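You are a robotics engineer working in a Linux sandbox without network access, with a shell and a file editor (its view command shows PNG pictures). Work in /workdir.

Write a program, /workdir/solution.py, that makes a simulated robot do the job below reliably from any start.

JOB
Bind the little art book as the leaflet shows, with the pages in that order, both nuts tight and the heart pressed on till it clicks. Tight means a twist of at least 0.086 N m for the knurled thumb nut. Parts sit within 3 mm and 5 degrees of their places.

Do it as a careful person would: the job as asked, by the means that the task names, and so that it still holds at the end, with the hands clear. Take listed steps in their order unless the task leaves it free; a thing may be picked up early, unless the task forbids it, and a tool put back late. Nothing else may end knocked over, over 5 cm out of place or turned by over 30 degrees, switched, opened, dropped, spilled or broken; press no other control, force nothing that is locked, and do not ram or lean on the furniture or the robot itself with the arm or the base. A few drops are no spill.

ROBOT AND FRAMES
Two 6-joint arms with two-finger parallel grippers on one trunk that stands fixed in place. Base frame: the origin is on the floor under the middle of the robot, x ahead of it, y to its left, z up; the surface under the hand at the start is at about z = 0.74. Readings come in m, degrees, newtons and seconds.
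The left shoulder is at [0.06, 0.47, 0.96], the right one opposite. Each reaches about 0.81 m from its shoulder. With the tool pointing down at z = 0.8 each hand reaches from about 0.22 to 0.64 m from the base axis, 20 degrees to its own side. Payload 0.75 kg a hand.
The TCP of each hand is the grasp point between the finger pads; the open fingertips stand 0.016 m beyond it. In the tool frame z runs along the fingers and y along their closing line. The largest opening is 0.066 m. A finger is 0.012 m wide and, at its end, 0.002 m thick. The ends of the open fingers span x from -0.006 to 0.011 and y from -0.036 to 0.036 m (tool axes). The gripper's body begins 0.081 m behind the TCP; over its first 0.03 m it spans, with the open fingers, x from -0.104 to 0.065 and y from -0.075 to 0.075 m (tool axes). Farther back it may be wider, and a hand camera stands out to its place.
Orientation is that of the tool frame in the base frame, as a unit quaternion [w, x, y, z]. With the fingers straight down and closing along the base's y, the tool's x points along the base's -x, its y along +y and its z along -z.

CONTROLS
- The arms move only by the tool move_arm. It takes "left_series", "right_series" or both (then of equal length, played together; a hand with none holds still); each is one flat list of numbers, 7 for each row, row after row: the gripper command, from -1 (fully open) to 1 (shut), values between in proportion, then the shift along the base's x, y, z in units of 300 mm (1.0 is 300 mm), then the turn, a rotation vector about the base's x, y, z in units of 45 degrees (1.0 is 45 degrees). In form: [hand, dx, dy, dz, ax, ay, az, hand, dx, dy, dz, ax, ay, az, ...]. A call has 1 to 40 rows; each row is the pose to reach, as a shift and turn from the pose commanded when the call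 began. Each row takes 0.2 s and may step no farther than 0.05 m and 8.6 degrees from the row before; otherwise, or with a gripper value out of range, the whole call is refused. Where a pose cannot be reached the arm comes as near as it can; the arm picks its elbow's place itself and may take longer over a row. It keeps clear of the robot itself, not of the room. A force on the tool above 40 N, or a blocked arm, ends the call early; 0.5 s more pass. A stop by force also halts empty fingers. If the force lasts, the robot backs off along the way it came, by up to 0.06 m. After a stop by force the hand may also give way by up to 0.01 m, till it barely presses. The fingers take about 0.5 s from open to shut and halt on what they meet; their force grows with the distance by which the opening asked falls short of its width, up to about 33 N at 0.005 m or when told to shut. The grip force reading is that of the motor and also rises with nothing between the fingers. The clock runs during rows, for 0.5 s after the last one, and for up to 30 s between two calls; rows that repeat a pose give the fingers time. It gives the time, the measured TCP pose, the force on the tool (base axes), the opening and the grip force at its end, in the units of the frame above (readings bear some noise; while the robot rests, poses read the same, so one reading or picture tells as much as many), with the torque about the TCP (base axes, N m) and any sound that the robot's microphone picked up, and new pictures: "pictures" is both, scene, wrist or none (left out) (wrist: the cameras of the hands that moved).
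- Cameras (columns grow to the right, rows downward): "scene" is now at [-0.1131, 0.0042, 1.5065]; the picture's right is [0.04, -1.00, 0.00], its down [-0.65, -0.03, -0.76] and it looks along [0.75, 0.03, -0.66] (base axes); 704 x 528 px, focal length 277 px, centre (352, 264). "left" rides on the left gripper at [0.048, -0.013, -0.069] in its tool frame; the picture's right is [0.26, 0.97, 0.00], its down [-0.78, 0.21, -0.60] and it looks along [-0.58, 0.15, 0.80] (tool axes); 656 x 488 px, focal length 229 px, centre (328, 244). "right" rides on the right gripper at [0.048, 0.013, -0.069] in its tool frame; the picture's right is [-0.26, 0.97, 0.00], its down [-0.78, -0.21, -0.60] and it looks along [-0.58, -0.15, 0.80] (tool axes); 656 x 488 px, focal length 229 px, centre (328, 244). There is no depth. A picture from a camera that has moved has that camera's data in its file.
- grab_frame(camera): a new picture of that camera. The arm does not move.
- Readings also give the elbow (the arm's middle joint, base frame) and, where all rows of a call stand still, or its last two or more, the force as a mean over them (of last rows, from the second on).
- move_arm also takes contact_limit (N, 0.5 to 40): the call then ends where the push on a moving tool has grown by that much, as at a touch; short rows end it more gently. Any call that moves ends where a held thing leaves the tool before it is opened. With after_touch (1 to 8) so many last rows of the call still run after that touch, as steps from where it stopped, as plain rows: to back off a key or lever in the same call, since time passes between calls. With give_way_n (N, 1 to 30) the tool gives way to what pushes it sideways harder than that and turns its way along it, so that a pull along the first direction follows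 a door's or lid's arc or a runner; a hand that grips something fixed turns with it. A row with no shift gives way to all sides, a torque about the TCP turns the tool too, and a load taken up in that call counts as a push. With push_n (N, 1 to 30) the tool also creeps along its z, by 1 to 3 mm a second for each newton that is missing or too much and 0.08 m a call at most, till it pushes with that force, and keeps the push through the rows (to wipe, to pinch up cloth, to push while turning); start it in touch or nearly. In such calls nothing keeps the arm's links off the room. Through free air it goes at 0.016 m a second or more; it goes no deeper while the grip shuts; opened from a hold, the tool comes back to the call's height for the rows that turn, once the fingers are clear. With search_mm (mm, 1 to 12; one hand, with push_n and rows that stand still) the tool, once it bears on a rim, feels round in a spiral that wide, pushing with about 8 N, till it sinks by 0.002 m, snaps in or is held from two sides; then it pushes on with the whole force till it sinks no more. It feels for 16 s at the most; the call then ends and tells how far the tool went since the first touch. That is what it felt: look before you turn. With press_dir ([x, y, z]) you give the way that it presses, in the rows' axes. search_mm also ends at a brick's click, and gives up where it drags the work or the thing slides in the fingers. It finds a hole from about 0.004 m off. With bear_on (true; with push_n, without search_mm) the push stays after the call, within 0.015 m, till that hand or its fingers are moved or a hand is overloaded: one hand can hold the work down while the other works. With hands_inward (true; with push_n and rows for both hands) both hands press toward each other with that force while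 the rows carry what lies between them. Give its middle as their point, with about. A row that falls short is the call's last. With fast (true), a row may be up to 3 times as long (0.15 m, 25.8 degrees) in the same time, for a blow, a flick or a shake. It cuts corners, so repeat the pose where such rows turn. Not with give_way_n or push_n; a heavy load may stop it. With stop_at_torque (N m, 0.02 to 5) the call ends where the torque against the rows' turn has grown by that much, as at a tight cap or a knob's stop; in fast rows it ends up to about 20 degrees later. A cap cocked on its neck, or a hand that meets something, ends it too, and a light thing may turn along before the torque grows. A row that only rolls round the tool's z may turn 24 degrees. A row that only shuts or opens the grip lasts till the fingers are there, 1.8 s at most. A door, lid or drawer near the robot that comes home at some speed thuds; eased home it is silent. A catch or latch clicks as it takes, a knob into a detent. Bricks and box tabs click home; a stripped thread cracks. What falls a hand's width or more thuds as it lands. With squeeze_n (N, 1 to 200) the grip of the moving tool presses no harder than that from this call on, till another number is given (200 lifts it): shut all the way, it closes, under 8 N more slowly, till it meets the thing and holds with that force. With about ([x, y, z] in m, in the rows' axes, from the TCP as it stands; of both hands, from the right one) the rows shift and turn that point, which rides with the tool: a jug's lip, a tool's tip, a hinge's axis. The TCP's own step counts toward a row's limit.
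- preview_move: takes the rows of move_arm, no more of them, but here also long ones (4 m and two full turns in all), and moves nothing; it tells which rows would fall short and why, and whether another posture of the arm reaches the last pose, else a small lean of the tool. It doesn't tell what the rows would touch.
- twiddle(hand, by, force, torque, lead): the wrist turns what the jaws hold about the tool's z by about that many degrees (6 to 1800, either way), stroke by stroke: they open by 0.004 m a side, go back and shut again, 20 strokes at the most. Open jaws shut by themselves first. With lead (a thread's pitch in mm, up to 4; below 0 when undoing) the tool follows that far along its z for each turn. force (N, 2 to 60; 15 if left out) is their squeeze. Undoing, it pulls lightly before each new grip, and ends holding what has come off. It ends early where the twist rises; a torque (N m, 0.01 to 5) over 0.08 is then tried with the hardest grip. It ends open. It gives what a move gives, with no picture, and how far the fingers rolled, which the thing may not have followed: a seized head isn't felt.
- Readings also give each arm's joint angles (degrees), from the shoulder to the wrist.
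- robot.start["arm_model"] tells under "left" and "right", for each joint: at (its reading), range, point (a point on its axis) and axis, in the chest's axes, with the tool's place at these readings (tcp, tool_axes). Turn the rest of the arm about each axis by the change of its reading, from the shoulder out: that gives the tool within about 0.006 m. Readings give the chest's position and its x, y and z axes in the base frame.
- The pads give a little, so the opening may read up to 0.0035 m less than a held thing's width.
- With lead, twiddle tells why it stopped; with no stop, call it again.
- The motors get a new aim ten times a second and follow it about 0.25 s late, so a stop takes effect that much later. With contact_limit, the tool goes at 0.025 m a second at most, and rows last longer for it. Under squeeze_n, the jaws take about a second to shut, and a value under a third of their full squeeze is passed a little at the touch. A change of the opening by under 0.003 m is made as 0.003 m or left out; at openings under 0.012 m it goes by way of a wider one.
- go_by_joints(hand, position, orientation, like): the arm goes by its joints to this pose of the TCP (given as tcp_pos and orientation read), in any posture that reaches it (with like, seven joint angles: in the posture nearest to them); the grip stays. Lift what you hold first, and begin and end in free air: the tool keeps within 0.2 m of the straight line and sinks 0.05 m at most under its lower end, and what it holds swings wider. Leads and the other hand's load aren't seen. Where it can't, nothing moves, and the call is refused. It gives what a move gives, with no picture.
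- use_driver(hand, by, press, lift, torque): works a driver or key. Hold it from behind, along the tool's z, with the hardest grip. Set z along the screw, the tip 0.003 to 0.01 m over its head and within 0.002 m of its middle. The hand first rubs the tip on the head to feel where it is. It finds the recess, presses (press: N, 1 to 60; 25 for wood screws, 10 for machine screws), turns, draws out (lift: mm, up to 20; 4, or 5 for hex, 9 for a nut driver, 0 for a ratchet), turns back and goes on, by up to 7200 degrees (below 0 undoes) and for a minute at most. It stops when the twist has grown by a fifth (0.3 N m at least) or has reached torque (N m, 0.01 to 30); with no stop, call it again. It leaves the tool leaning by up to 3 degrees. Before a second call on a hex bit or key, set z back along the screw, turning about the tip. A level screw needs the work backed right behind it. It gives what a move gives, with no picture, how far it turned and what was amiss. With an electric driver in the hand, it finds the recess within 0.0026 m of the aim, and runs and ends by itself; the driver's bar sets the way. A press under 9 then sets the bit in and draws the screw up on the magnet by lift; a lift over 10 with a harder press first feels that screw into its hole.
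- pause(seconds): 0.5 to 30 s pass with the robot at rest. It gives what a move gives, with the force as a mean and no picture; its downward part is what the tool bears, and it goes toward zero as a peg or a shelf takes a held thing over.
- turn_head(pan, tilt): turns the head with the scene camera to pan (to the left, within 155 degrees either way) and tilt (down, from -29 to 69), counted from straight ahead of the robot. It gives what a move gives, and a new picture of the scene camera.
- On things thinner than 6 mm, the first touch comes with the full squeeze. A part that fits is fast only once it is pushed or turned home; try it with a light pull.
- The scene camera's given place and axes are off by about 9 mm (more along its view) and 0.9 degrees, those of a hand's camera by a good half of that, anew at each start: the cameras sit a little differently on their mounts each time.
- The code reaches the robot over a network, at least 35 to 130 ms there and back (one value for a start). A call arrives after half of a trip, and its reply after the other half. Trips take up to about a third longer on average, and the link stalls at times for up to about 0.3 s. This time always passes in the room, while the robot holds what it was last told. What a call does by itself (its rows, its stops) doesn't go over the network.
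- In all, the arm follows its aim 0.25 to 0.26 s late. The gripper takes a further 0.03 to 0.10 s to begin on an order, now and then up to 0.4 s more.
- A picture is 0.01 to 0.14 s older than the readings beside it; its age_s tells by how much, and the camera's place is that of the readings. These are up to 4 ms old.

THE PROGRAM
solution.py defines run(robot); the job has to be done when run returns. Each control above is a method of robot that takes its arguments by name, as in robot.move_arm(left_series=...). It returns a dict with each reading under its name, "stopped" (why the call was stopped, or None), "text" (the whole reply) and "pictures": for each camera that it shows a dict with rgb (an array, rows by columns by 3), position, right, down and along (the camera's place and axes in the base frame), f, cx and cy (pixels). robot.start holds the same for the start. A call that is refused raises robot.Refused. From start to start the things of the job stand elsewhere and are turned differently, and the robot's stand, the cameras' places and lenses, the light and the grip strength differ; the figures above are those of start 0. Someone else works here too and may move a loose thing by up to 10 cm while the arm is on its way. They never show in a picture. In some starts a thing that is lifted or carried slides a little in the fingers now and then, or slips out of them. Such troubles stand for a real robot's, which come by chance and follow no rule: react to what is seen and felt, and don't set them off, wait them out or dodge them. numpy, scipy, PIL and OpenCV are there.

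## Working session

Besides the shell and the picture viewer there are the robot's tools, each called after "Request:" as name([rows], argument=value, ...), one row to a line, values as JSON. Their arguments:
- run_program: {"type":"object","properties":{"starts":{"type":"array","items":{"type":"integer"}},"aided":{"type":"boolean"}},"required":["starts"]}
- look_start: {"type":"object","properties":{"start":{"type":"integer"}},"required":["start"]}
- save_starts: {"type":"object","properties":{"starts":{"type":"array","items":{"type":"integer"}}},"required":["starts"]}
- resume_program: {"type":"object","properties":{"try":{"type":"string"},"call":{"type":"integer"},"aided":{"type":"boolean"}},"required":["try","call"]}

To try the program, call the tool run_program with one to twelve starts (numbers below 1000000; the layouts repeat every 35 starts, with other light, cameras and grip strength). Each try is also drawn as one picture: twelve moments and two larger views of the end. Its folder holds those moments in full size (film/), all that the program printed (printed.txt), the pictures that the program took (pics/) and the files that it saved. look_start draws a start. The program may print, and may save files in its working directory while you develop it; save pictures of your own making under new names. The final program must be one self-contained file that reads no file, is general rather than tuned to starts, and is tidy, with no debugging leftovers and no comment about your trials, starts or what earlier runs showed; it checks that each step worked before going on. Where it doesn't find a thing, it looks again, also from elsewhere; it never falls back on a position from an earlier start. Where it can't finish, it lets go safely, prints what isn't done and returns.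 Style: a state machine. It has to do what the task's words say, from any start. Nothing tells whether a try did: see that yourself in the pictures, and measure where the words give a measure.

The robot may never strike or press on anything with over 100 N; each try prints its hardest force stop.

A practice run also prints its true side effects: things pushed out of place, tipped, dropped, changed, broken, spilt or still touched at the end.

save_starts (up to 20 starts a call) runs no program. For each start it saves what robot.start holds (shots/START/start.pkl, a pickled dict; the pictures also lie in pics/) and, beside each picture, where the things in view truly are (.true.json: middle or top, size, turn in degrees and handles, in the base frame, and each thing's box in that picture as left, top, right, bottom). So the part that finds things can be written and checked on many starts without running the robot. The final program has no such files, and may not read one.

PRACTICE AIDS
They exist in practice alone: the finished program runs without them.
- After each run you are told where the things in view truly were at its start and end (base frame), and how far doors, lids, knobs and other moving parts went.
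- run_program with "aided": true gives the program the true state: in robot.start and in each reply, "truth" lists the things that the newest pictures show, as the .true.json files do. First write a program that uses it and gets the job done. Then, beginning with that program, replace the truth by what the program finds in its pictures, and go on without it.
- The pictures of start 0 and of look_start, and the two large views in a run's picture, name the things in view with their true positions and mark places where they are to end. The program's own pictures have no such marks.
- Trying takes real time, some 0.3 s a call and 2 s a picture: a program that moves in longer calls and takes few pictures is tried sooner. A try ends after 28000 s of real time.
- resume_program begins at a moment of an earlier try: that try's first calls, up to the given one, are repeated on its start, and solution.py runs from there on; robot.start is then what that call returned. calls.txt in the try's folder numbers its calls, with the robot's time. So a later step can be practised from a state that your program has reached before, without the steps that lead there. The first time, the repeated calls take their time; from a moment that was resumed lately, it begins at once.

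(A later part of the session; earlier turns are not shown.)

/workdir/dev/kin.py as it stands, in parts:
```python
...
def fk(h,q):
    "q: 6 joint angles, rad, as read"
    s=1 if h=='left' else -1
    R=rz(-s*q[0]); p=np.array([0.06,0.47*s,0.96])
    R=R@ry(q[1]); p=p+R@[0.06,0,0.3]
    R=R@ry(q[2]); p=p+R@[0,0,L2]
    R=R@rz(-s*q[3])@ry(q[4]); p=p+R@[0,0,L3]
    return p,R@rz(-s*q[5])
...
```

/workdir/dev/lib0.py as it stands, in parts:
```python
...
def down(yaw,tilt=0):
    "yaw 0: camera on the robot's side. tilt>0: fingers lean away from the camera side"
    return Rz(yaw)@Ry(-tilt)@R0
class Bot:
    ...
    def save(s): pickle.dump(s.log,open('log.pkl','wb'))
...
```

View /tmp/m.png

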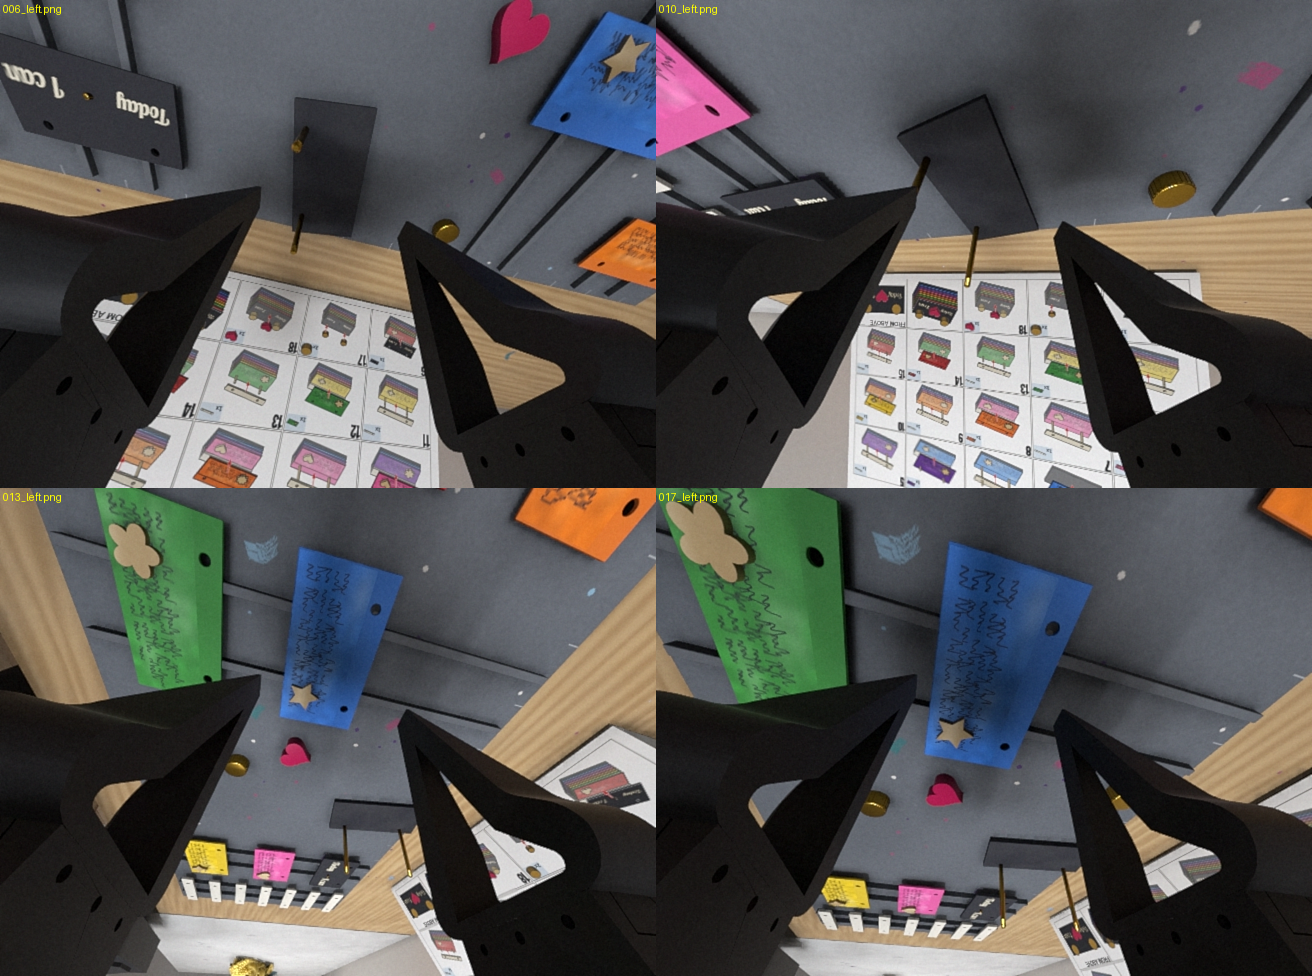

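View /tmp/m2.png

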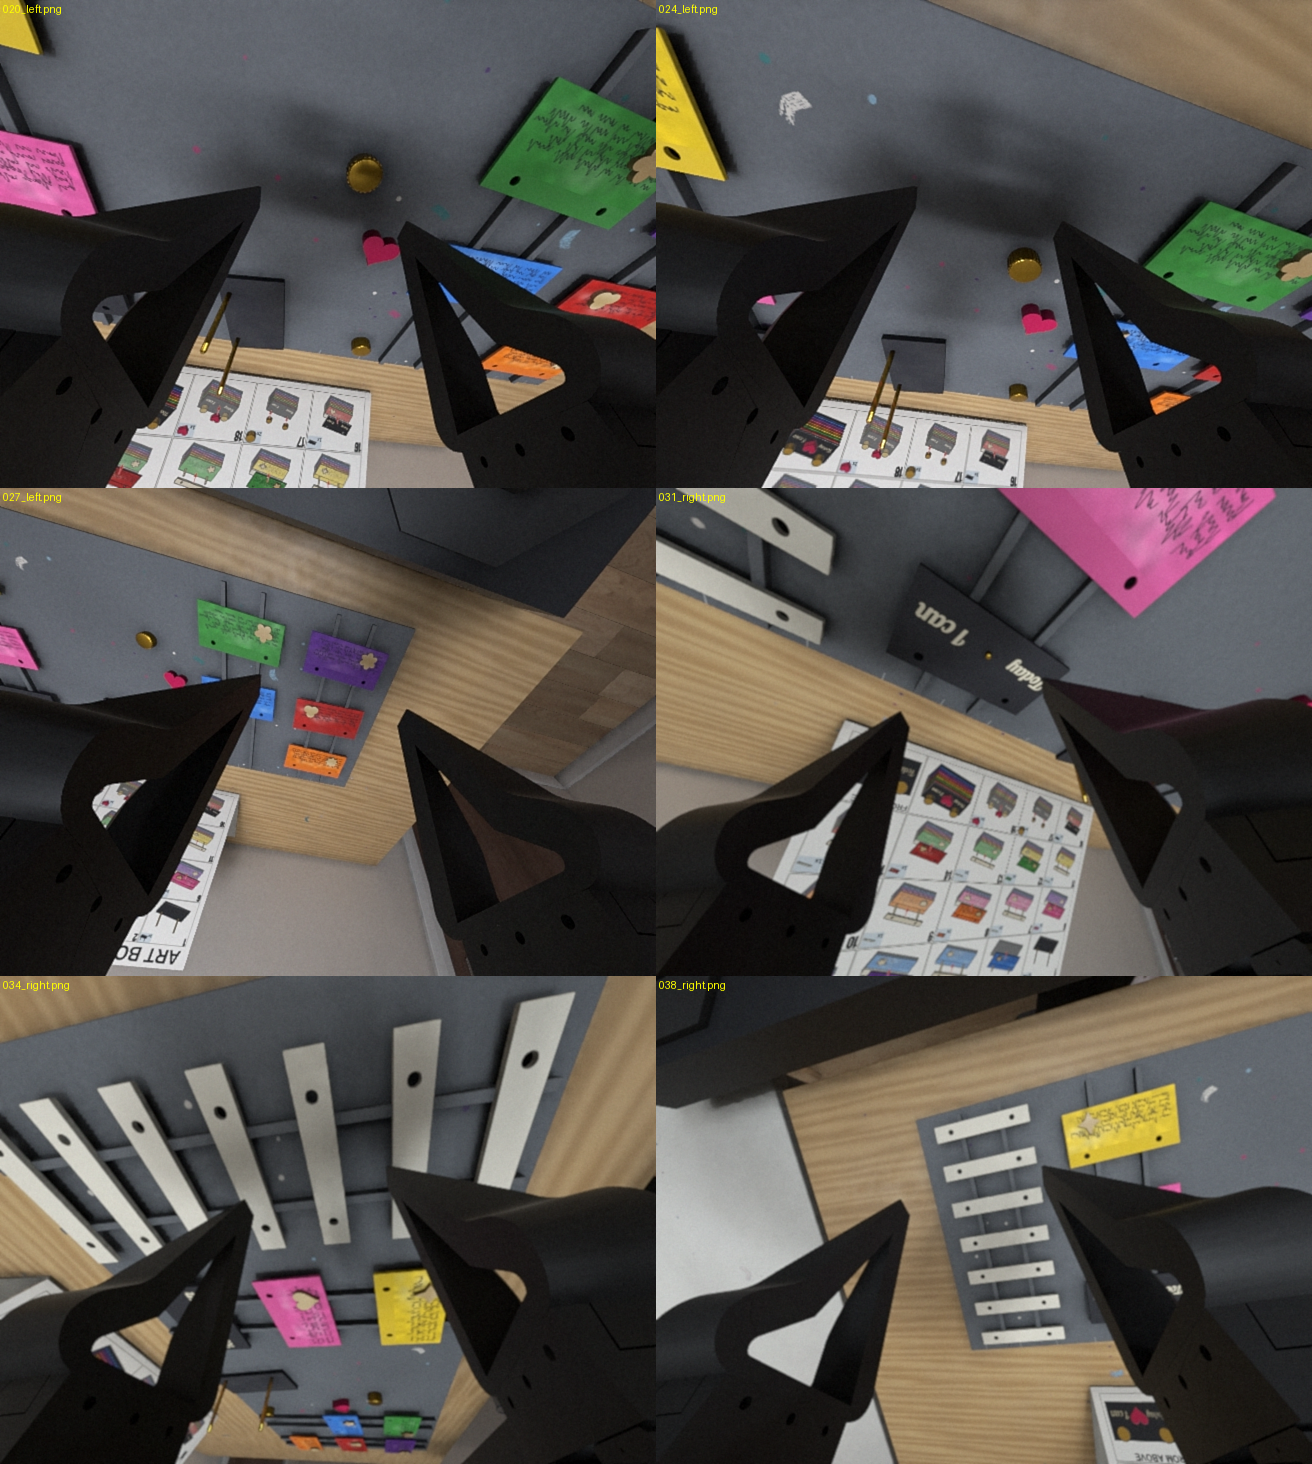

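```bash
cd /workdir && df -h . /tmp | cat; du -sh runs; head -20 runs/004_start1/calls.txt | cut -c1-200; cat runs/004_start1/pics/006_left.json; python3 - <<'E'
import pickle,numpy as np,json
d=pickle.load(open('shots/1/start.pkl','rb'))
print(d.keys()); print(d['arm_model']['left'])
print({k:v for k,v in d['pictures']['left'].items() if k!='rgb'})
E
```

```text
Filesystem      Size  Used Avail Use% Mounted on
/dev/vda        252G  2.0G   80G   3% /
/dev/vda        252G  2.0G   80G   3% /
428M	runs
1 2.6 s move_arm
2 4.8 s move_arm
3 4.8 s grab_frame
4 8.4 s move_arm
5 9.2 s move_arm
6 9.3 s grab_frame
7 11.1 s move_arm
8 11.8 s move_arm
9 11.9 s grab_frame
10 14.3 s move_arm
11 15.1 s move_arm
12 15.1 s grab_frame
13 16.1 s move_arm
14 16.9 s move_arm
15 16.9 s grab_frame
16 20.1 s move_arm
17 20.9 s move_arm
18 20.9 s grab_frame
19 21.9 s move_arm
20 22.7 s move_arm
{"position": [0.4538, 0.0964, 0.9302], "right": [-0.2578, 0.9661, -0.0007], "down": [0.7764, 0.2076, 0.5951], "along": [0.5751, 0.1529, -0.8037], "f": 229.3, "cx": 328.0, "cy": 244.0, "age_s": 0.044}dict_keys(['stopped', 'text', 't', 'left_tcp_pos', 'left_orientation', 'left_force', 'left_ft_torque', 'left_grip_width', 'left_gripper_force', 'left_joint angles', 'left_elbow', 'right_tcp_pos', 'right_orientation', 'right_force', 'right_ft_torque', 'right_grip_width', 'right_gripper_force', 'right_joint angles', 'right_elbow', 'chest position', 'chest axes', 'head pan, tilt', 'pictures', 'arm_model'])
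{'at': [51.33, 13.9, 0.0, 81.82, 0.08, 85.58, 51.05], 'range': [[-175.0, 175.0], [-104.0, 70.0], [0.0, 0.0], [2.0, 178.0], [-175.0, 175.0], [-105.0, 126.0], [-175.0, 175.0]], 'point': [[0.06, 0.47, -0.048], [0.06, 0.47, 0.0], [0.06, 0.47, 0.0], [0.1412, 0.3686, 0.2769], [0.2655, 0.2132, 0.2569], [0.3277, 0.1355, 0.247], [0.3261, 0.1373, 0.1423]], 'axis': [[0.0, 0.0, -1.0], [0.7807, 0.6248, 0.0], [0.0, 0.0, 0.0], [0.7807, 0.6248, 0.0], [-0.6217, 0.7769, 0.0997], [0.7807, 0.625, -0.0014], [0.0153, -0.0169, 0.9997]], 'slides': [False, False, False, False, False, False, False], 'tcp': [0.3247, 0.1389, 0.0473], 'tool_axes': [[-0.9999, 0.0038, 0.0146], [0.004, 0.9999, 0.0168], [-0.0145, 0.0169, -0.9998]]}
{'position': array([0.2785, 0.1251, 1.0772]), 'right': array([-0.2523,  0.9674,  0.0208]), 'down': array([0.7849, 0.192 , 0.5891]), 'along': array([ 0.5659,  0.1649, -0.8078]), 'f': 229.3, 'cx': 328.0, 'cy': 244.0, 'age_s': 0.041}
```

```bash
cd /workdir && cat > dev/ortho0.py <<'E'
import pickle,numpy as np,cv2,json
ims=[]
for s in range(20):
    d=pickle.load(open(f'shots/{s}/start.pkl','rb')); p=d['pictures']['scene']
    T=json.load(open(f'shots/{s}/pics/000_scene.true.json'))['things']
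    R=np.array([p['right'],p['down'],p['along']]).T;c=np.array(p['position'])
    xs=np.arange(0.95,0.10,-0.004);ys=np.arange(0.85,-0.55,-0.004)
    X=np.stack(np.broadcast_arrays(xs[:,None],ys[None],0.746),-1); Y=(X-c)@R
    u=(Y[...,0]/Y[...,2]*p['f']+p['cx']).astype(np.float32);v=(Y[...,1]/Y[...,2]*p['f']+p['cy']).astype(np.float32)
    im=cv2.remap(p['rgb'],u,v,cv2.INTER_LINEAR)
    for x in (0.2,0.4,0.6,0.8): cv2.line(im,(0,int((0.95-x)/.004)),(8,int((0.95-x)/.004)),(0,255,255))
    for sy in (.47,-.47): cv2.circle(im,(int((0.85-sy)/.004),int((0.95-.06)/.004)),int(.59/.004),(0,255,0))
    cv2.putText(im,str(s),(10,15),0,0.5,(255,255,0)); ims.append(im)
W=np.vstack([np.hstack(ims[i:i+4]) for i in range(0,20,4)]); cv2.imwrite('/tmp/m.png',W[...,::-1])
E
python3 dev/ortho0.py
```

```text
(no output)
```

View /tmp/m.png

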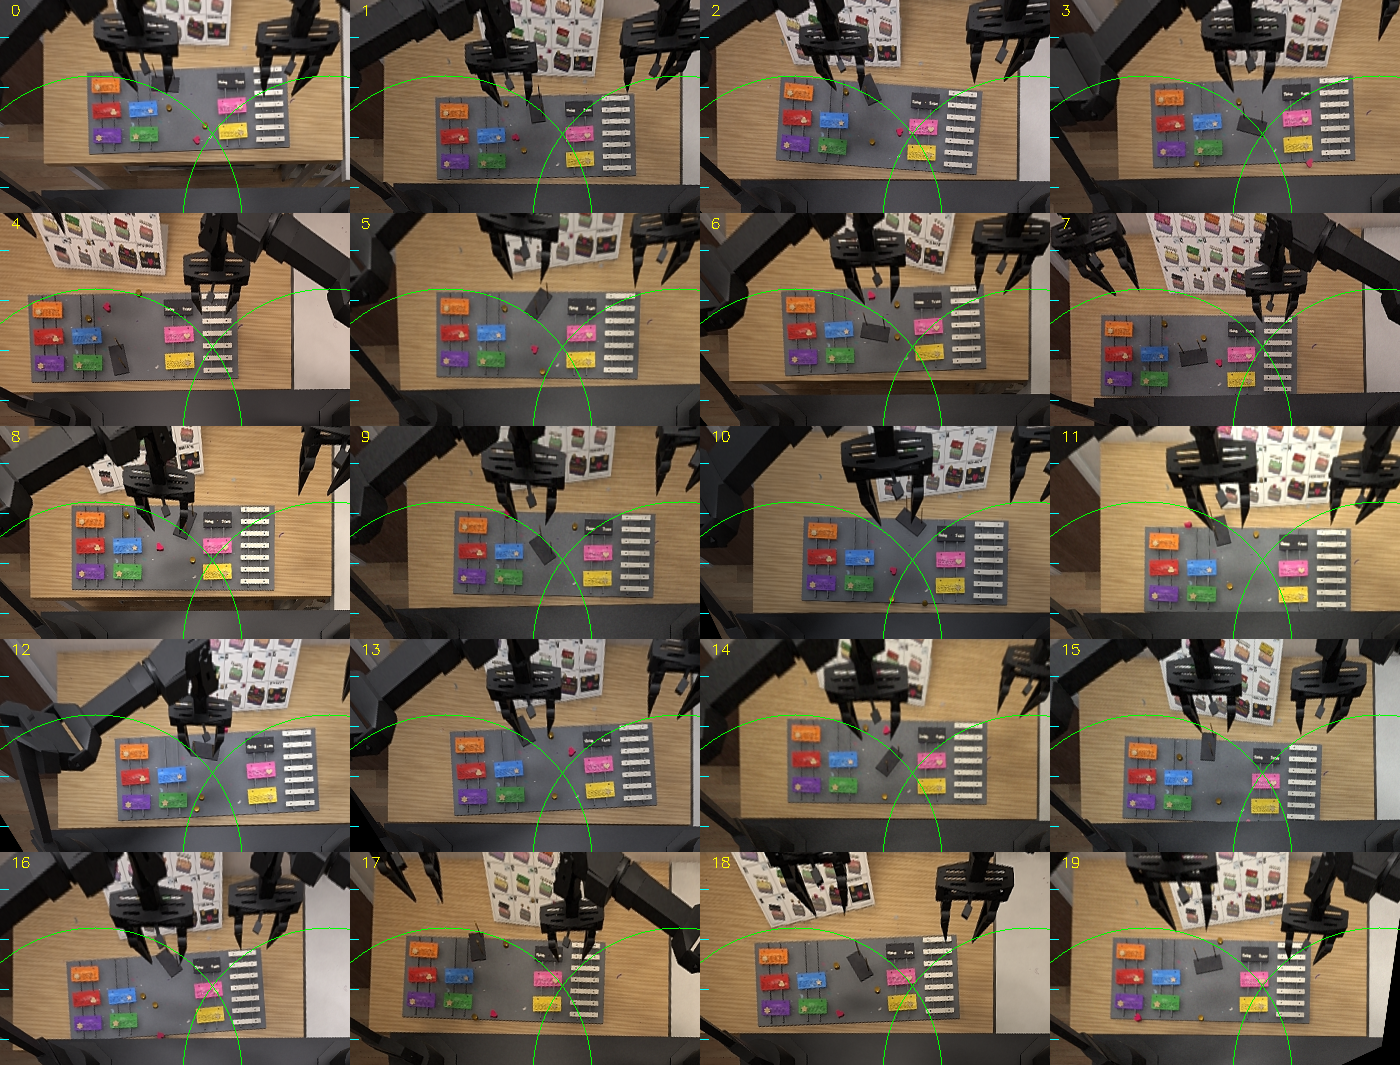

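```bash
cd /workdir && cat > dev/vis0.py <<'E'
import sys; sys.path.insert(0,'dev')
import numpy as np,cv2,pickle
from lib0 import down
import kin
for s in range(20):
    d=pickle.load(open(f'shots/{s}/start.pkl','rb'))
    e=[kin.fk(h,np.radians(np.delete(d[h+'_joint angles'],2)))[0]-d[h+'_tcp_pos'] for h in('left','right')]
    print(s,np.round(np.abs(e).max()*1000,1),d['chest position'],d['arm_model']['left']['point'][1],end=' | ')
B=np.array([[-1.3,0,15.7],[8.7,0,15.7],[8.2,6,11.2],[-23,6,-54.5],[5.5,4,-34.5],[24,28,-53.5],[-35,24,-71]])
S=np.array([[-11,5.5,0],[27,20,-48],[28.5,26,-47.5],[29,8,-50.5],[26.5,26,-54],[-9,6,-66],[18,27,-68.5],[-12,5,-80],[-38,40,-98.5]])
c=np.array([47.8,-12.7,-69.4]);Rc=np.array([[.2559,.9667,0],[-.7756,.2053,-.5969],[-.5772,.1528,.8022]]).T
def pr(P):
    Y=(P-c)@Rc; z=np.maximum(Y[...,2],4); return np.stack([Y[...,0]/z*229.3+328,Y[...,1]/z*229.3+244],-1)
rows=[]
for lean in(-25,0,25):
  row=[]
  for w,up in((58,4),(58,35),(18,4),(18,35)):
    m=np.full((488,656),255,np.uint8); R=down(90,lean)
    tip=np.array([3.7,0,15.7]); toT=lambda W:tip+(W+[0,0,3])@R
    cv2.fillConvexPoly(m,pr(toT(np.array([[-w/2,-55,0],[w/2,-55,0],[w/2,55,0],[-w/2,55,0]]))).astype(np.int32),160)
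    for sg in(1,-1):
        for H in(B,S): cv2.fillConvexPoly(m,cv2.convexHull(pr((H+[0,w/2,0])*[1,sg,1]).astype(np.int32)),60)
    xs=np.arange(110,-110,-1.);ys=np.arange(150,-150,-1.)
    W=np.stack(np.broadcast_arrays(xs[:,None],ys[None],-up-3.),-1); uv=pr(toT(W)).astype(np.float32)
    im=cv2.cvtColor(cv2.remap(m,uv[...,0],uv[...,1],cv2.INTER_NEAREST),cv2.COLOR_GRAY2BGR)
    for y in(-36,36): cv2.circle(im,(150-y,110-int(w/2-9)),3,(0,0,255))
    cv2.putText(im,f'lean {lean} w{w} up{up}',(5,12),0,.45,(0,160,0)); row.append(im)
  rows.append(np.hstack(row))
cv2.imwrite('/tmp/m.png',np.vstack(rows))
E
python3 dev/vis0.py
```

```text
0 0.8 [-0.0001, -0.0001, 0.96] [0.06, 0.47, 0.0] | 1 0.3 [-0.0001, 0.0001, 0.96] [0.06, 0.47, 0.0] | 2 0.5 [0.0001, -0.0, 0.9599] [0.06, 0.47, 0.0] | 3 1.0 [0.0, -0.0001, 0.9602] [0.06, 0.47, 0.0] | 4 0.4 [0.0, -0.0001, 0.9601] [0.06, 0.47, 0.0] | 5 0.3 [0.0002, 0.0, 0.96] [0.06, 0.47, 0.0] | 6 0.7 [-0.0001, 0.0001, 0.9599] [0.06, 0.47, 0.0] | 7 0.8 [0.0, -0.0, 0.9601] [0.06, 0.47, 0.0] | 8 0.6 [-0.0, -0.0, 0.9602] [0.06, 0.47, 0.0] | 9 0.6 [0.0001, -0.0001, 0.96] [0.06, 0.47, 0.0] | 10 0.5 [-0.0, -0.0, 0.9599] [0.06, 0.47, 0.0] | 11 0.4 [-0.0, -0.0001, 0.96] [0.06, 0.47, 0.0] | 12 0.5 [0.0, -0.0, 0.96] [0.06, 0.47, 0.0] | 13 0.7 [-0.0, -0.0002, 0.9601] [0.06, 0.47, 0.0] | 14 0.6 [0.0002, -0.0001, 0.9599] [0.06, 0.47, 0.0] | 15 0.3 [-0.0, -0.0, 0.96] [0.06, 0.47, 0.0] | 16 0.7 [-0.0001, 0.0, 0.96] [0.06, 0.47, 0.0] | 17 0.5 [-0.0001, 0.0001, 0.96] [0.06, 0.47, 0.0] | 18 0.5 [-0.0, -0.0, 0.96] [0.06, 0.47, 0.0] | 19 0.7 [-0.0, 0.0001, 0.9601] [0.06, 0.47, 0.0] | 
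```

View /tmp/m.png

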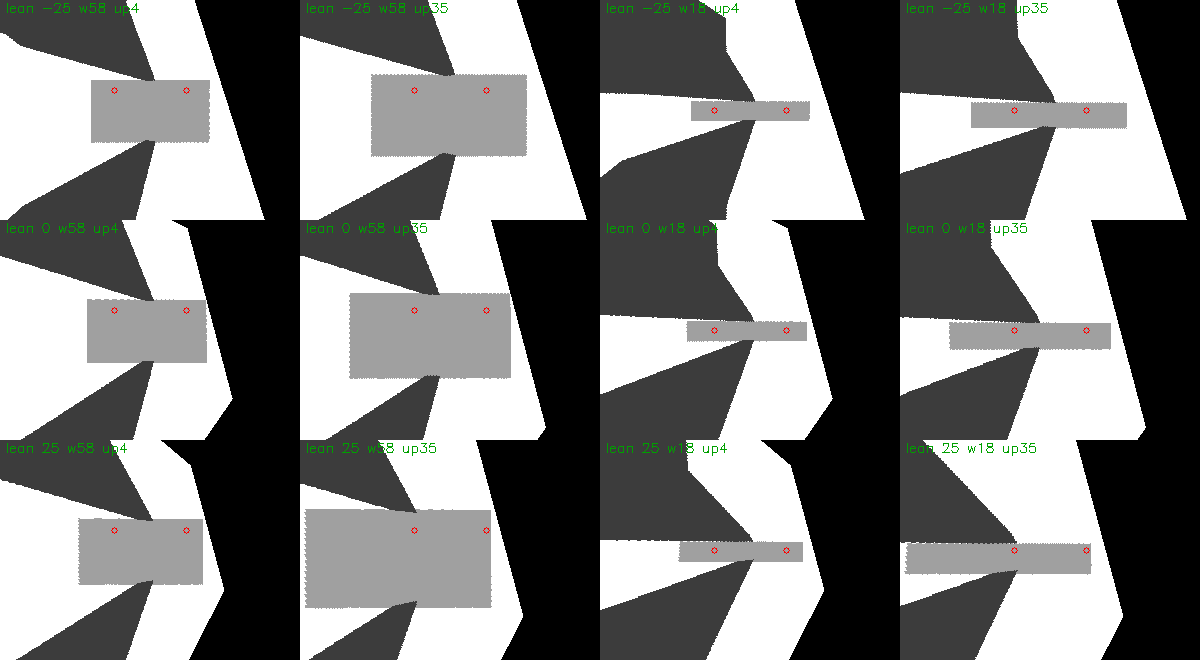

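```bash
cd /workdir && python3 - <<'E'
from PIL import Image
import numpy as np
L=[('runs/004_start1/pics/010_left.png',(0,50,150,160)),('runs/004_start1/pics/017_left.png',(280,40,450,165)),('runs/004_start1/pics/017_left.png',(90,20,240,130)),('runs/004_start1/pics/024_left.png',(0,90,150,200)),
('runs/004_start1/pics/006_left.png',(240,90,400,207)),('runs/004_start1/pics/010_left.png',(220,130,420,300)),('runs/004_start1/pics/034_right.png',(380,20,580,166)),('runs/004_start1/pics/031_right.png',(220,70,430,224)),
('runs/004_start1/pics/020_left.png',(320,140,420,280)),('runs/004_start1/pics/010_left.png',(470,150,570,223)),('runs/004_start1/pics/006_left.png',(470,0,620,110)),('runs/004_start1/pics/020_left.png',(180,270,330,400))]
W=Image.new('RGB',(4*375,3*300))
for k,(f,b) in enumerate(L):
    im=Image.open(f).convert('RGB').crop(b); s=min(375/im.width,300/im.height)
    im=im.resize((int(im.width*s),int(im.height*s)),Image.BICUBIC); a=(np.array(im)/255.)**0.75*255
    W.paste(Image.fromarray(a.astype(np.uint8)),(k%4*375,k//4*300))
W.save('/tmp/m.png')
E
```

```text
(no output)
```

View /tmp/m.png

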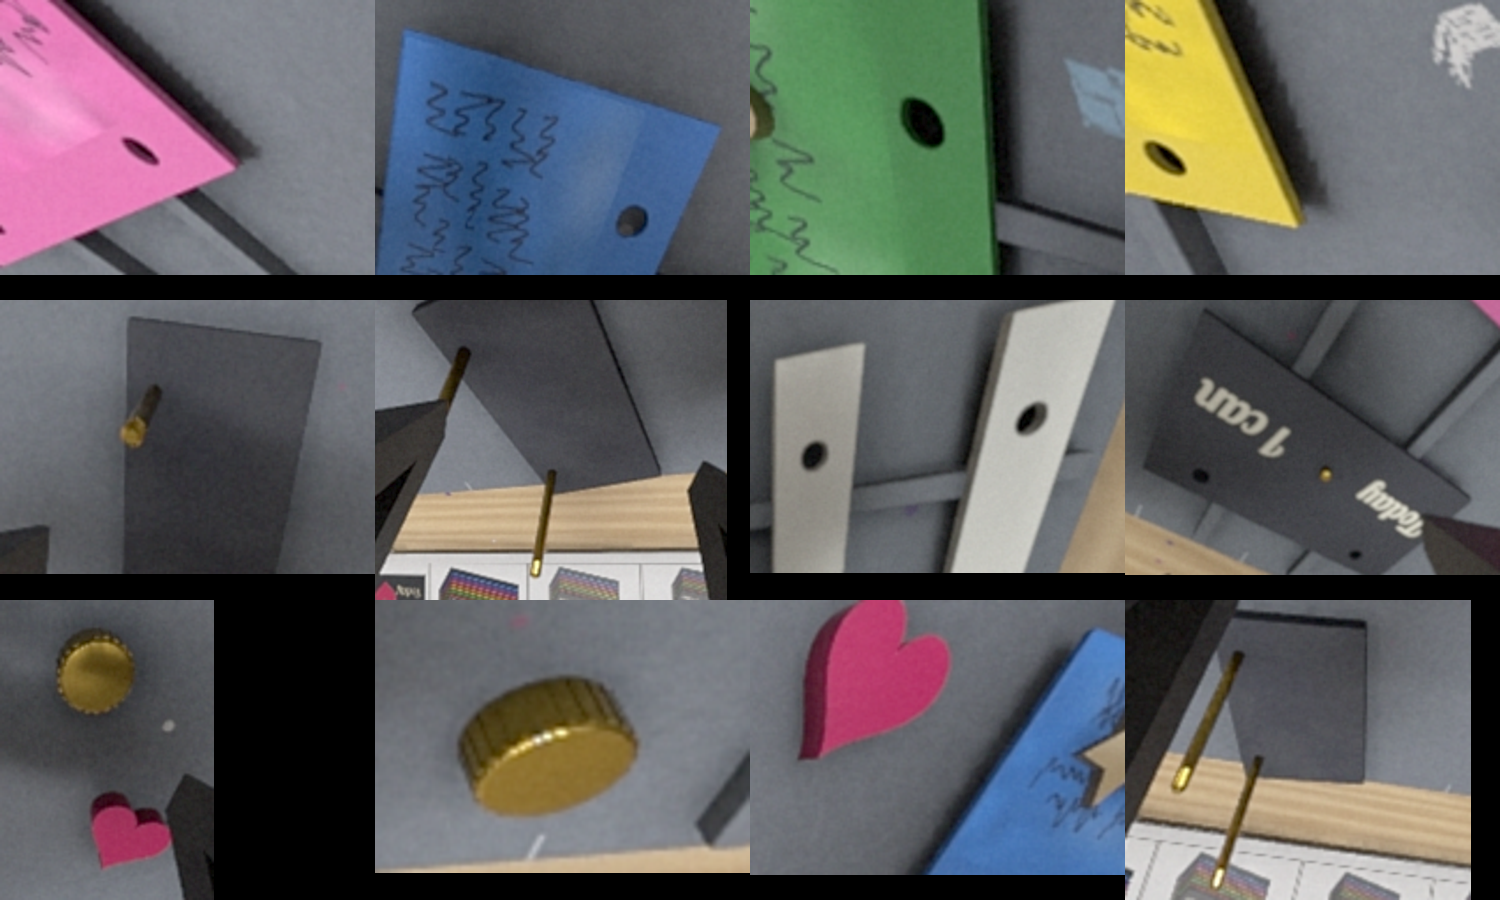

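```bash
mkdir -p /workdir/src && cd /workdir && cat > src/a_core.py <<'E'
"""Bind the art book: stack pages, spacers and front cover on the posts, screw on the nuts, press on the heart."""

import itertools
from dataclasses import dataclass, field

import cv2
import numpy as np
from scipy.ndimage import gaussian_filter1d, map_coordinates
from scipy.optimize import least_squares
from scipy.spatial.transform import Rotation

MM = 0.001
DEG = np.pi / 180


class Setback(Exception):
    """A step has not worked; the state machine decides how to go on."""


# ---------------------------------------------------------------------------------------------
# Poses, as 4 x 4 matrices
# ---------------------------------------------------------------------------------------------

def shift(x=0.0, y=0.0, z=0.0):
    pose = np.eye(4)
    pose[:3, 3] = x, y, z
    return pose


def turn(axis, angle):
    i, j = {"x": (1, 2), "y": (2, 0), "z": (0, 1)}[axis]
    pose = np.eye(4)
    pose[i, i] = pose[j, j] = np.cos(angle)
    pose[j, i], pose[i, j] = np.sin(angle), -np.sin(angle)
    return pose


def rigid(position, rotation):
    pose = shift(*position)
    pose[:3, :3] = rotation
    return pose


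def nudge(step):
    """The pose for a shift (step[:3]) and a rotation vector (step[3:])."""
    return rigid(step[:3], cv2.Rodrigues(np.array(step[3:], float))[0])


def inverse(pose):
    return rigid(-pose[:3, 3] @ pose[:3, :3], pose[:3, :3].T)


def apply(pose, points):
    return np.asarray(points) @ pose[:3, :3].T + pose[:3, 3]


def gap(start, end):
    """Shift and rotation vector from one pose to another, in the axes that both are given in."""
    rotation = Rotation.from_matrix(end[:3, :3] @ start[:3, :3].T)
    return np.r_[end[:3, 3] - start[:3, 3], rotation.as_rotvec()]


def moved(pose, step):
    """The pose after a step as gap gives it."""
    return rigid(pose[:3, 3] + step[:3], nudge(step)[:3, :3] @ pose[:3, :3])


def level(x, y, z, yaw):
    return shift(x, y, z) @ turn("z", yaw)


def yaw_of(pose):
    return np.arctan2(pose[1, 0], pose[0, 0])


def wrap(angle):
    return (angle + np.pi) % (2 * np.pi) - np.pi


def distance(a, b):
    """Distance of two poses as seen from above."""
    return np.hypot(*(a[:2, 3] - b[:2, 3]))


def pointing(yaw, lean=0.0):
    """A tool that points down. At yaw 0 its camera is on the robot's side; a lean about the
    closing line takes the wrist toward the camera's side."""
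    return turn("z", yaw) @ turn("y", np.pi - lean)


# ---------------------------------------------------------------------------------------------
# The arms
# ---------------------------------------------------------------------------------------------

UPPER_ARM = np.array([0.06, 0.0, 0.3])
FOREARM, HAND = 0.3, 0.1998
WRIST_REACH = 0.595
FULL_OPENING = 0.066
FINGERTIP = np.array([3.7, 0.0, 15.7]) * MM
LINK_MASSES = 0.8, 0.7, 0.9
# A joint trails its aim by sag + sense * friction; both grow with the joint's load (deg, deg / N m).
SAG = np.array([[0, -0.146, 0.457, 0.016, 0, 0], [0, -0.139, -0.3, -0.67, -0.24, 0]]) * DEG
FRICTION = np.array([[0.18, 0.104, 0.2, 0.05, 0.05, 0.3], [0, 0.081, 0.053, 0.34, 0.39, 0]]) * DEG
# Spread of what the readings do not show: joint zeros, the shoulder's pose, the camera's mount.
FLAW_SPREAD = np.r_[[3 * DEG] * 6, [6 * MM] * 3, [0.5 * DEG] * 3, [5 * MM] * 3, [0.5 * DEG] * 3]


def pose_read(reply, side):
    w, x, y, z = reply[side + "_orientation"]
    return rigid(reply[side + "_tcp_pos"], Rotation.from_quat([x, y, z, w]).as_matrix())


def camera_given(picture):
    axes = np.array([picture["right"], picture["down"], picture["along"]]).T
    return rigid(picture["position"], Rotation.from_matrix(axes).as_matrix())


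class Arm:
    """One arm: its kinematics, the flaws of its readings, and moves that make up for friction."""

    def __init__(self, robot, side):
        self.robot, self.side = robot, side
        self.sign = 1 if side == "left" else -1
        model = robot.start["arm_model"][side]
        self.shoulder = np.round(np.add(robot.start["chest position"], model["point"][1]), 3)
        self.limits = np.delete(model["range"], 2, axis=0).T * DEG
        self.mount = rigid(
            np.array([47.8, -12.7 * self.sign, -69.4]) * MM,
            Rotation.from_matrix([[0.2559 * self.sign, -0.7756, -0.5772],
                                  [0.9667, 0.2053 * self.sign, 0.1528 * self.sign],
                                  [0.0, -0.5969, 0.8022]]).as_matrix())
        self.flaws = np.zeros(18)
        self.grip = -1.0
        self.aim = None
        self.sense = np.zeros(6)
        self.extra_lag = {1: np.zeros(6), -1: np.zeros(6)}
        self.note(robot.start)

    # Kinematics

    def chain(self, q):
        """The frames of the six joints for the ideal arm; the last one is the tool's."""
        base = shift(*self.shoulder) @ turn("z", -self.sign * q[0])
        upper = base @ turn("y", q[1])
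        elbow = upper @ shift(*UPPER_ARM) @ turn("y", q[2])
        fore = elbow @ shift(z=FOREARM) @ turn("z", -self.sign * q[3])
        wrist = fore @ turn("y", q[4])
        return base, upper, elbow, fore, wrist, wrist @ shift(z=HAND) @ turn("z", -self.sign * q[5])

    def ideal_joints(self, tool):
        wrist = tool[:3, 3] - HAND * tool[:3, 2] - self.shoulder
        span, upper = np.linalg.norm(wrist), np.linalg.norm(UPPER_ARM)
        kink = np.arctan2(UPPER_ARM[0], UPPER_ARM[2])
        bend = np.arccos(np.clip((span**2 - upper**2 - FOREARM**2) / (2 * upper * FOREARM), -1, 1))
        pan = np.arctan2(wrist[1], wrist[0])
        lift = (np.arccos(wrist[2] / span) - kink
                - np.arctan2(FOREARM * np.sin(bend), upper + FOREARM * np.cos(bend)))
        rest = (turn("z", pan) @ turn("y", lift + bend + kink))[:3, :3].T @ tool[:3, :3]
        return np.array([-self.sign * pan, lift, bend + kink,
                         -self.sign * np.arctan2(rest[1, 2], rest[0, 2]),
                         np.arccos(np.clip(rest[2, 2], -1, 1)),
                         -self.sign * np.arctan2(rest[2, 1], -rest[2, 0])])

    def footing(self, flaws):
        return shift(*self.shoulder) @ nudge(flaws[6:12]) @ shift(*-self.shoulder)

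    def tool_at(self, q, flaws=None):
        """Where the tool truly is when the joints read q."""
        flaws = self.flaws if flaws is None else flaws
        return self.footing(flaws) @ self.chain(q + flaws[:6])[-1]

    def camera_in_tool(self, flaws=None):
        return moved(self.mount, (self.flaws if flaws is None else flaws)[12:])

    def joints_for(self, tool):
        """The joint readings that truly put the tool there."""
        return self.ideal_joints(inverse(self.footing(self.flaws)) @ tool) - self.flaws[:6]

    def spare(self, tool):
        """How much reach is left at that pose; negative where the arm cannot get there."""
        q = self.joints_for(tool)
        if np.any(q < self.limits[0] + 4 * DEG) or np.any(q > self.limits[1] - 4 * DEG) or q[4] < 20 * DEG:
            return -1.0
        wrist = apply(inverse(self.footing(self.flaws)) @ tool, [0, 0, -HAND])
        return min(WRIST_REACH - np.linalg.norm(wrist - self.shoulder),
                   WRIST_REACH - np.linalg.norm(self.chain(q)[3][:3, 3] - self.shoulder) + 6 * MM)

    @property
    def tool(self):
        return self.tool_at(self.joints)

    def lag(self, q, sense):
        """How far each joint's aim has to lie beyond q while the joint runs in that sense."""
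        frames = self.chain(q)
        origins = np.array([frame[:3, 3] for frame in frames])
        axes = np.array([f[:3, 1] if k in (1, 2, 4) else -self.sign * f[:3, 2] for k, f in enumerate(frames)])
        centres = (origins[1] + origins[2]) / 2, (origins[2] + origins[3]) / 2, apply(frames[4], [0, 0, 0.08])
        load = np.zeros(6)
        for mass, centre, joints in zip(LINK_MASSES, centres, (2, 3, 5)):
            torque = np.cross(centre - origins, [0, 0, -9.81 * mass])
            load[:joints] += (axes * torque).sum(1)[:joints]
        extra = ((1 + sense) * self.extra_lag[1] + (1 - sense) * self.extra_lag[-1]) / 2
        return SAG[0] + SAG[1] * load + sense * (FRICTION[0] + FRICTION[1] * abs(load)) + extra

    # Moves

    def note(self, reply):
        self.reply = reply
        self.joints = self.ideal_joints(pose_read(reply, self.side))
        self.opening = reply[self.side + "_grip_width"]
        self.force = np.array(reply[self.side + "_force"])
        return reply

    def take_aim(self):
        """Give the arm an absolute aim at its present place, so that later rows have a known origin."""
        self.sense = np.zeros(6)
        self.aim = self.joints + self.lag(self.joints, self.sense)
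        pose = self.chain(self.aim)[-1]
        x, y, z, w = Rotation.from_matrix(pose[:3, :3]).as_quat().tolist()
        self.note(self.robot.go_by_joints(hand=self.side, position=pose[:3, 3].tolist(), orientation=[w, x, y, z]))

    def send(self, aims, **options):
        """Play joint aims as rows."""
        origin, rows = self.chain(self.aim)[-1], []
        for aim in aims:
            step = gap(origin, self.chain(aim)[-1])
            rows += [float(self.grip), *(step[:3] / 0.3).tolist(), *(step[3:] / (45 * DEG)).tolist()]
        self.note(self.robot.move_arm(**{self.side + "_series": rows}, **options))
        self.aim = aims[-1]
        if self.reply["stopped"]:
            self.aim, self.sense = self.joints + self.lag(self.joints, np.zeros(6)), np.zeros(6)
        return self.reply["stopped"]

    def learn(self, ran, share):
        """Learn from the joints that have just run how far they trail."""
        miss = np.clip(self.aim - self.joints - self.lag(self.joints, self.sense), -0.25 * DEG, 0.25 * DEG)
        for sense, extra in self.extra_lag.items():
            extra += miss * ran * share * np.where(self.sense == sense, 1.0, 0.0)

    def follow(self, path, **options):
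        """Run through joint readings, one for each row."""
        aims, last, start = [], self.joints, self.joints
        for q in path:
            running = abs(q - last) > 0.03 * DEG
            self.sense = np.where(running, np.sign(q - last), self.sense)
            last = np.where(running, q, last)
            aims.append(q + self.lag(q, self.sense))
        for first in range(0, len(aims), 40):
            if self.send(aims[first:first + 40], **options):
                return self.reply["stopped"]
        self.learn(abs(self.joints - start) > 0.3 * DEG, 0.3)
        return None

    def glide(self, *goals, speed=0.12, **options):
        """Take the tool along straight lines through true poses."""
        path, here = [], self.tool
        for goal in goals:
            step, q0, q1 = gap(here, goal), self.joints_for(here), self.joints_for(goal)
            roll = (q1[5] - q0[5]) - wrap(q1[5] - q0[5] + self.sign * step[5] * np.sign(here[2, 2]))
            rows = int(np.ceil(max(np.linalg.norm(step[:3]) / (speed * 0.2), np.linalg.norm(step[3:]) / (4.5 * DEG)))) + 1
            for share in (1 - np.cos(np.linspace(0, np.pi, rows + 1)[1:])) / 2:
                path.append(self.joints_for(moved(here, share * step)))
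            here = goal
        return self.follow(path, **options)

    def settle(self, goal, held, tolerance, tries=10):
        """Bring the frame `held` (given in the tool) onto goal in small steps, each by the joints
        that can make it most surely. Returns what is left, in tolerances."""
        for attempt in range(tries + 1):
            here = self.tool @ held
            miss = gap(here, goal) / tolerance
            if abs(miss).max() < 1 or attempt == tries:
                return abs(miss).max()
            slopes = np.array([gap(here, self.tool_at(self.joints + 1e-4 * unit) @ held) / tolerance / 1e-4
                               for unit in np.eye(6)]).T
            plans = []
            for used in itertools.product((0, 1), repeat=6):
                change = np.linalg.lstsq(slopes * used, miss, rcond=1e-6)[0] * used
                doubt = np.where(np.sign(change) == self.sense, 0.015 * DEG, 0.06 * DEG) * used
                plans.append((np.sum((slopes @ change - miss) ** 2) + np.sum((slopes * doubt) ** 2) * 0.3, change))
            change = min(plans[1:], key=lambda plan: plan[0])[1]
            onward = np.sign(change) == self.sense
            self.sense = np.where(change != 0, np.sign(change), self.sense)
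            start = self.joints
            reversed_aim = start + change + self.lag(start, self.sense * 0.85)
            aim = np.where(onward | (change == 0), self.aim + change, reversed_aim)
            if self.send([aim, aim]):
                raise Setback("the arm was stopped: " + str(self.reply["stopped"]))
            self.learn((self.joints - start) * self.sense > 0.03 * DEG, 1.0)
E
cat > dev/harness.py <<'E'
"""dev only: records what the robot replies, and plays it back offline."""
import pickle, numpy as np, cv2, os, sys, time, traceback
def strip(r):
    r=dict(r)
    if r.get('pictures'): r['pictures']={k:{a:b for a,b in p.items() if a!='rgb'} for k,p in r['pictures'].items()}
    return r
class Recorder:
    def __init__(s,robot):
        s._r=robot; s.start=robot.start; s.Refused=robot.Refused; s.log=[('start',{},strip(robot.start))]
    def __getattr__(s,name):
        f=getattr(s._r,name)
        def call(**kw):
            try: r=f(**kw)
            except s.Refused as e:
                s.log.append((name,kw,{'refused':str(e)})); raise
            s.log.append((name,kw,strip(r))); return r
        return call
    def save(s): pickle.dump(s.log,open('rec.pkl','wb'))
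class End(BaseException): pass
class Player:
    class Refused(Exception): pass
    def __init__(s,d,upto=None,then=None):
        s.d=d; s.log=pickle.load(open(d+'/rec.pkl','rb')); s.i=0; s.start=s.get(0); s.upto=upto or len(s.log)-1; s.then=then
        if then: s.Refused=then.Refused
    def get(s,i):
        r=dict(s.log[i][2])
        if r.get('pictures'): r['pictures']={k:dict(p,rgb=cv2.imread(f'{s.d}/pics/{i:03d}_{k}.png')[...,::-1].copy()) for k,p in r['pictures'].items()}
        return r
    def __getattr__(s,name):
        def call(**kw):
            s.i+=1
            if s.i>s.upto:
                if s.then: return getattr(s.then,name)(**kw)
                raise End()
            if s.log[s.i][0]!=name: print('replay differs at',s.i,name,s.log[s.i][0]); raise End()
            if 'refused' in s.log[s.i][2]: raise s.Refused(s.log[s.i][2]['refused'])
            return s.get(s.i)
        return call
E
cat > dev/build.py <<'E'
import glob
open('/workdir/dev/book.py','w').write('\n\n'.join(open(f).read() for f in sorted(glob.glob('/workdir/src/*.py'))))
E
python3 dev/build.py
cat > solution.py <<'E'
import sys; sys.path.insert(0,'/workdir/dev')
from book import *
from harness import Recorder
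np.set_printoptions(suppress=True,linewidth=200,precision=2)
def run(robot):
    robot=Recorder(robot); rng=np.random.default_rng(1)
    try:
      for side in('left','right'):
        a=Arm(robot,side); a.take_aim(); s=a.sign
        print(side,robot.log[-1][2]['text'][:300])
        held=shift(*FINGERTIP); tol=np.r_[.25*MM,.25*MM,.5*MM,.5*DEG,.5*DEG,.2*DEG]
        N=[]
        for k in range(10):
            g=shift(0.36+rng.uniform(-.03,.03),s*rng.uniform(0.0,0.2),0.84)@pointing(s*90*DEG,-25*DEG)
            far=shift(0.42,s*0.3,0.88)@pointing(s*90*DEG,-25*DEG)
            if k==0: a.glide(shift(0.33,s*.2,1.0)@pointing(s*90*DEG,0))
            T=g@inverse(held)
            a.glide(far,shift(-.02,s*.045,.02)@T); a.glide(shift(z=.01)@T,T,speed=.06)
            e0=gap(a.tool@held,g); n=len(robot.log); r=a.settle(g,held,tol); n=len(robot.log)-n
            e1=gap(a.tool@held,g)
            a.glide(shift(z=-.008)@T,speed=.02); e2=gap(a.tool@held,shift(z=-.008)@g)
            a.glide(shift(z=-.05)@T,speed=.04); e3=gap(a.tool@held,shift(z=-.05)@g)
            print(e0[:3]*1000,n,round(r,1),e1[:3]*1000,e2[:3]*1000,e3[:3]*1000)
            a.glide(T)
        print(a.extra_lag[1]/DEG,a.extra_lag[-1]/DEG)
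        a.glide(shift(0.3,s*.45,1.0)@pointing(s*45*DEG,0))
    finally: robot.save()
E
python3 - <<'E'
import json
for s in range(20):
    T=json.load(open(f'/workdir/shots/{s}/pics/000_scene.true.json'))['things']
    print(s,[(t['name'][:5],t['centre'][:2],t['yaw']) for t in T if 'cover' in t['name']])
E
```

```text
0 [('back ', [0.631, 0.186], -95.0), ('front', [0.636, -0.075], -89.0)]
1 [('back ', [0.516, 0.11], -170.0), ('front', [0.512, -0.059], -89.0)]
2 [('back ', [0.571, 0.17], 24.0), ('front', [0.522, -0.049], -94.0)]
3 [('back ', [0.418, 0.041], -106.0), ('front', [0.54, -0.134], -89.0)]
4 [('back ', [0.339, 0.349], -169.0), ('front', [0.528, 0.116], -90.0)]
5 [('back ', [0.539, 0.111], 144.0), ('front', [0.519, -0.057], -92.0)]
6 [('back ', [0.457, 0.141], -101.0), ('front', [0.575, -0.065], -88.0)]
7 [('back ', [0.375, 0.269], -82.0), ('front', [0.479, 0.072], -92.0)]
8 [('back ', [0.555, 0.109], 158.0), ('front', [0.564, -0.018], -90.0)]
9 [('back ', [0.443, 0.082], -146.0), ('front', [0.521, -0.14], -92.0)]
10 [('back ', [0.574, 0.01], -129.0), ('front', [0.522, -0.145], -91.0)]
11 [('back ', [0.533, 0.158], 13.0), ('front', [0.481, -0.122], -91.0)]
12 [('back ', [0.517, 0.032], 78.0), ('front', [0.531, -0.183], -88.0)]
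13 [('back ', [0.581, 0.149], 28.0), ('front', [0.549, -0.141], -86.0)]
14 [('back ', [0.446, 0.081], 142.0), ('front', [0.547, -0.087], -90.0)]
15 [('back ', [0.522, 0.206], 175.0), ('front', [0.477, -0.028], -93.0)]
16 [('back ', [0.525, 0.179], -143.0), ('front', [0.508, 0.026], -86.0)]
17 [('back ', [0.569, 0.348], -172.0), ('front', [0.539, 0.062], -91.0)]
18 [('back ', [0.484, 0.208], -150.0), ('front', [0.536, 0.05], -88.0)]
19 [('back ', [0.503, 0.22], -78.0), ('front', [0.541, 0.033], -91.0)]
```

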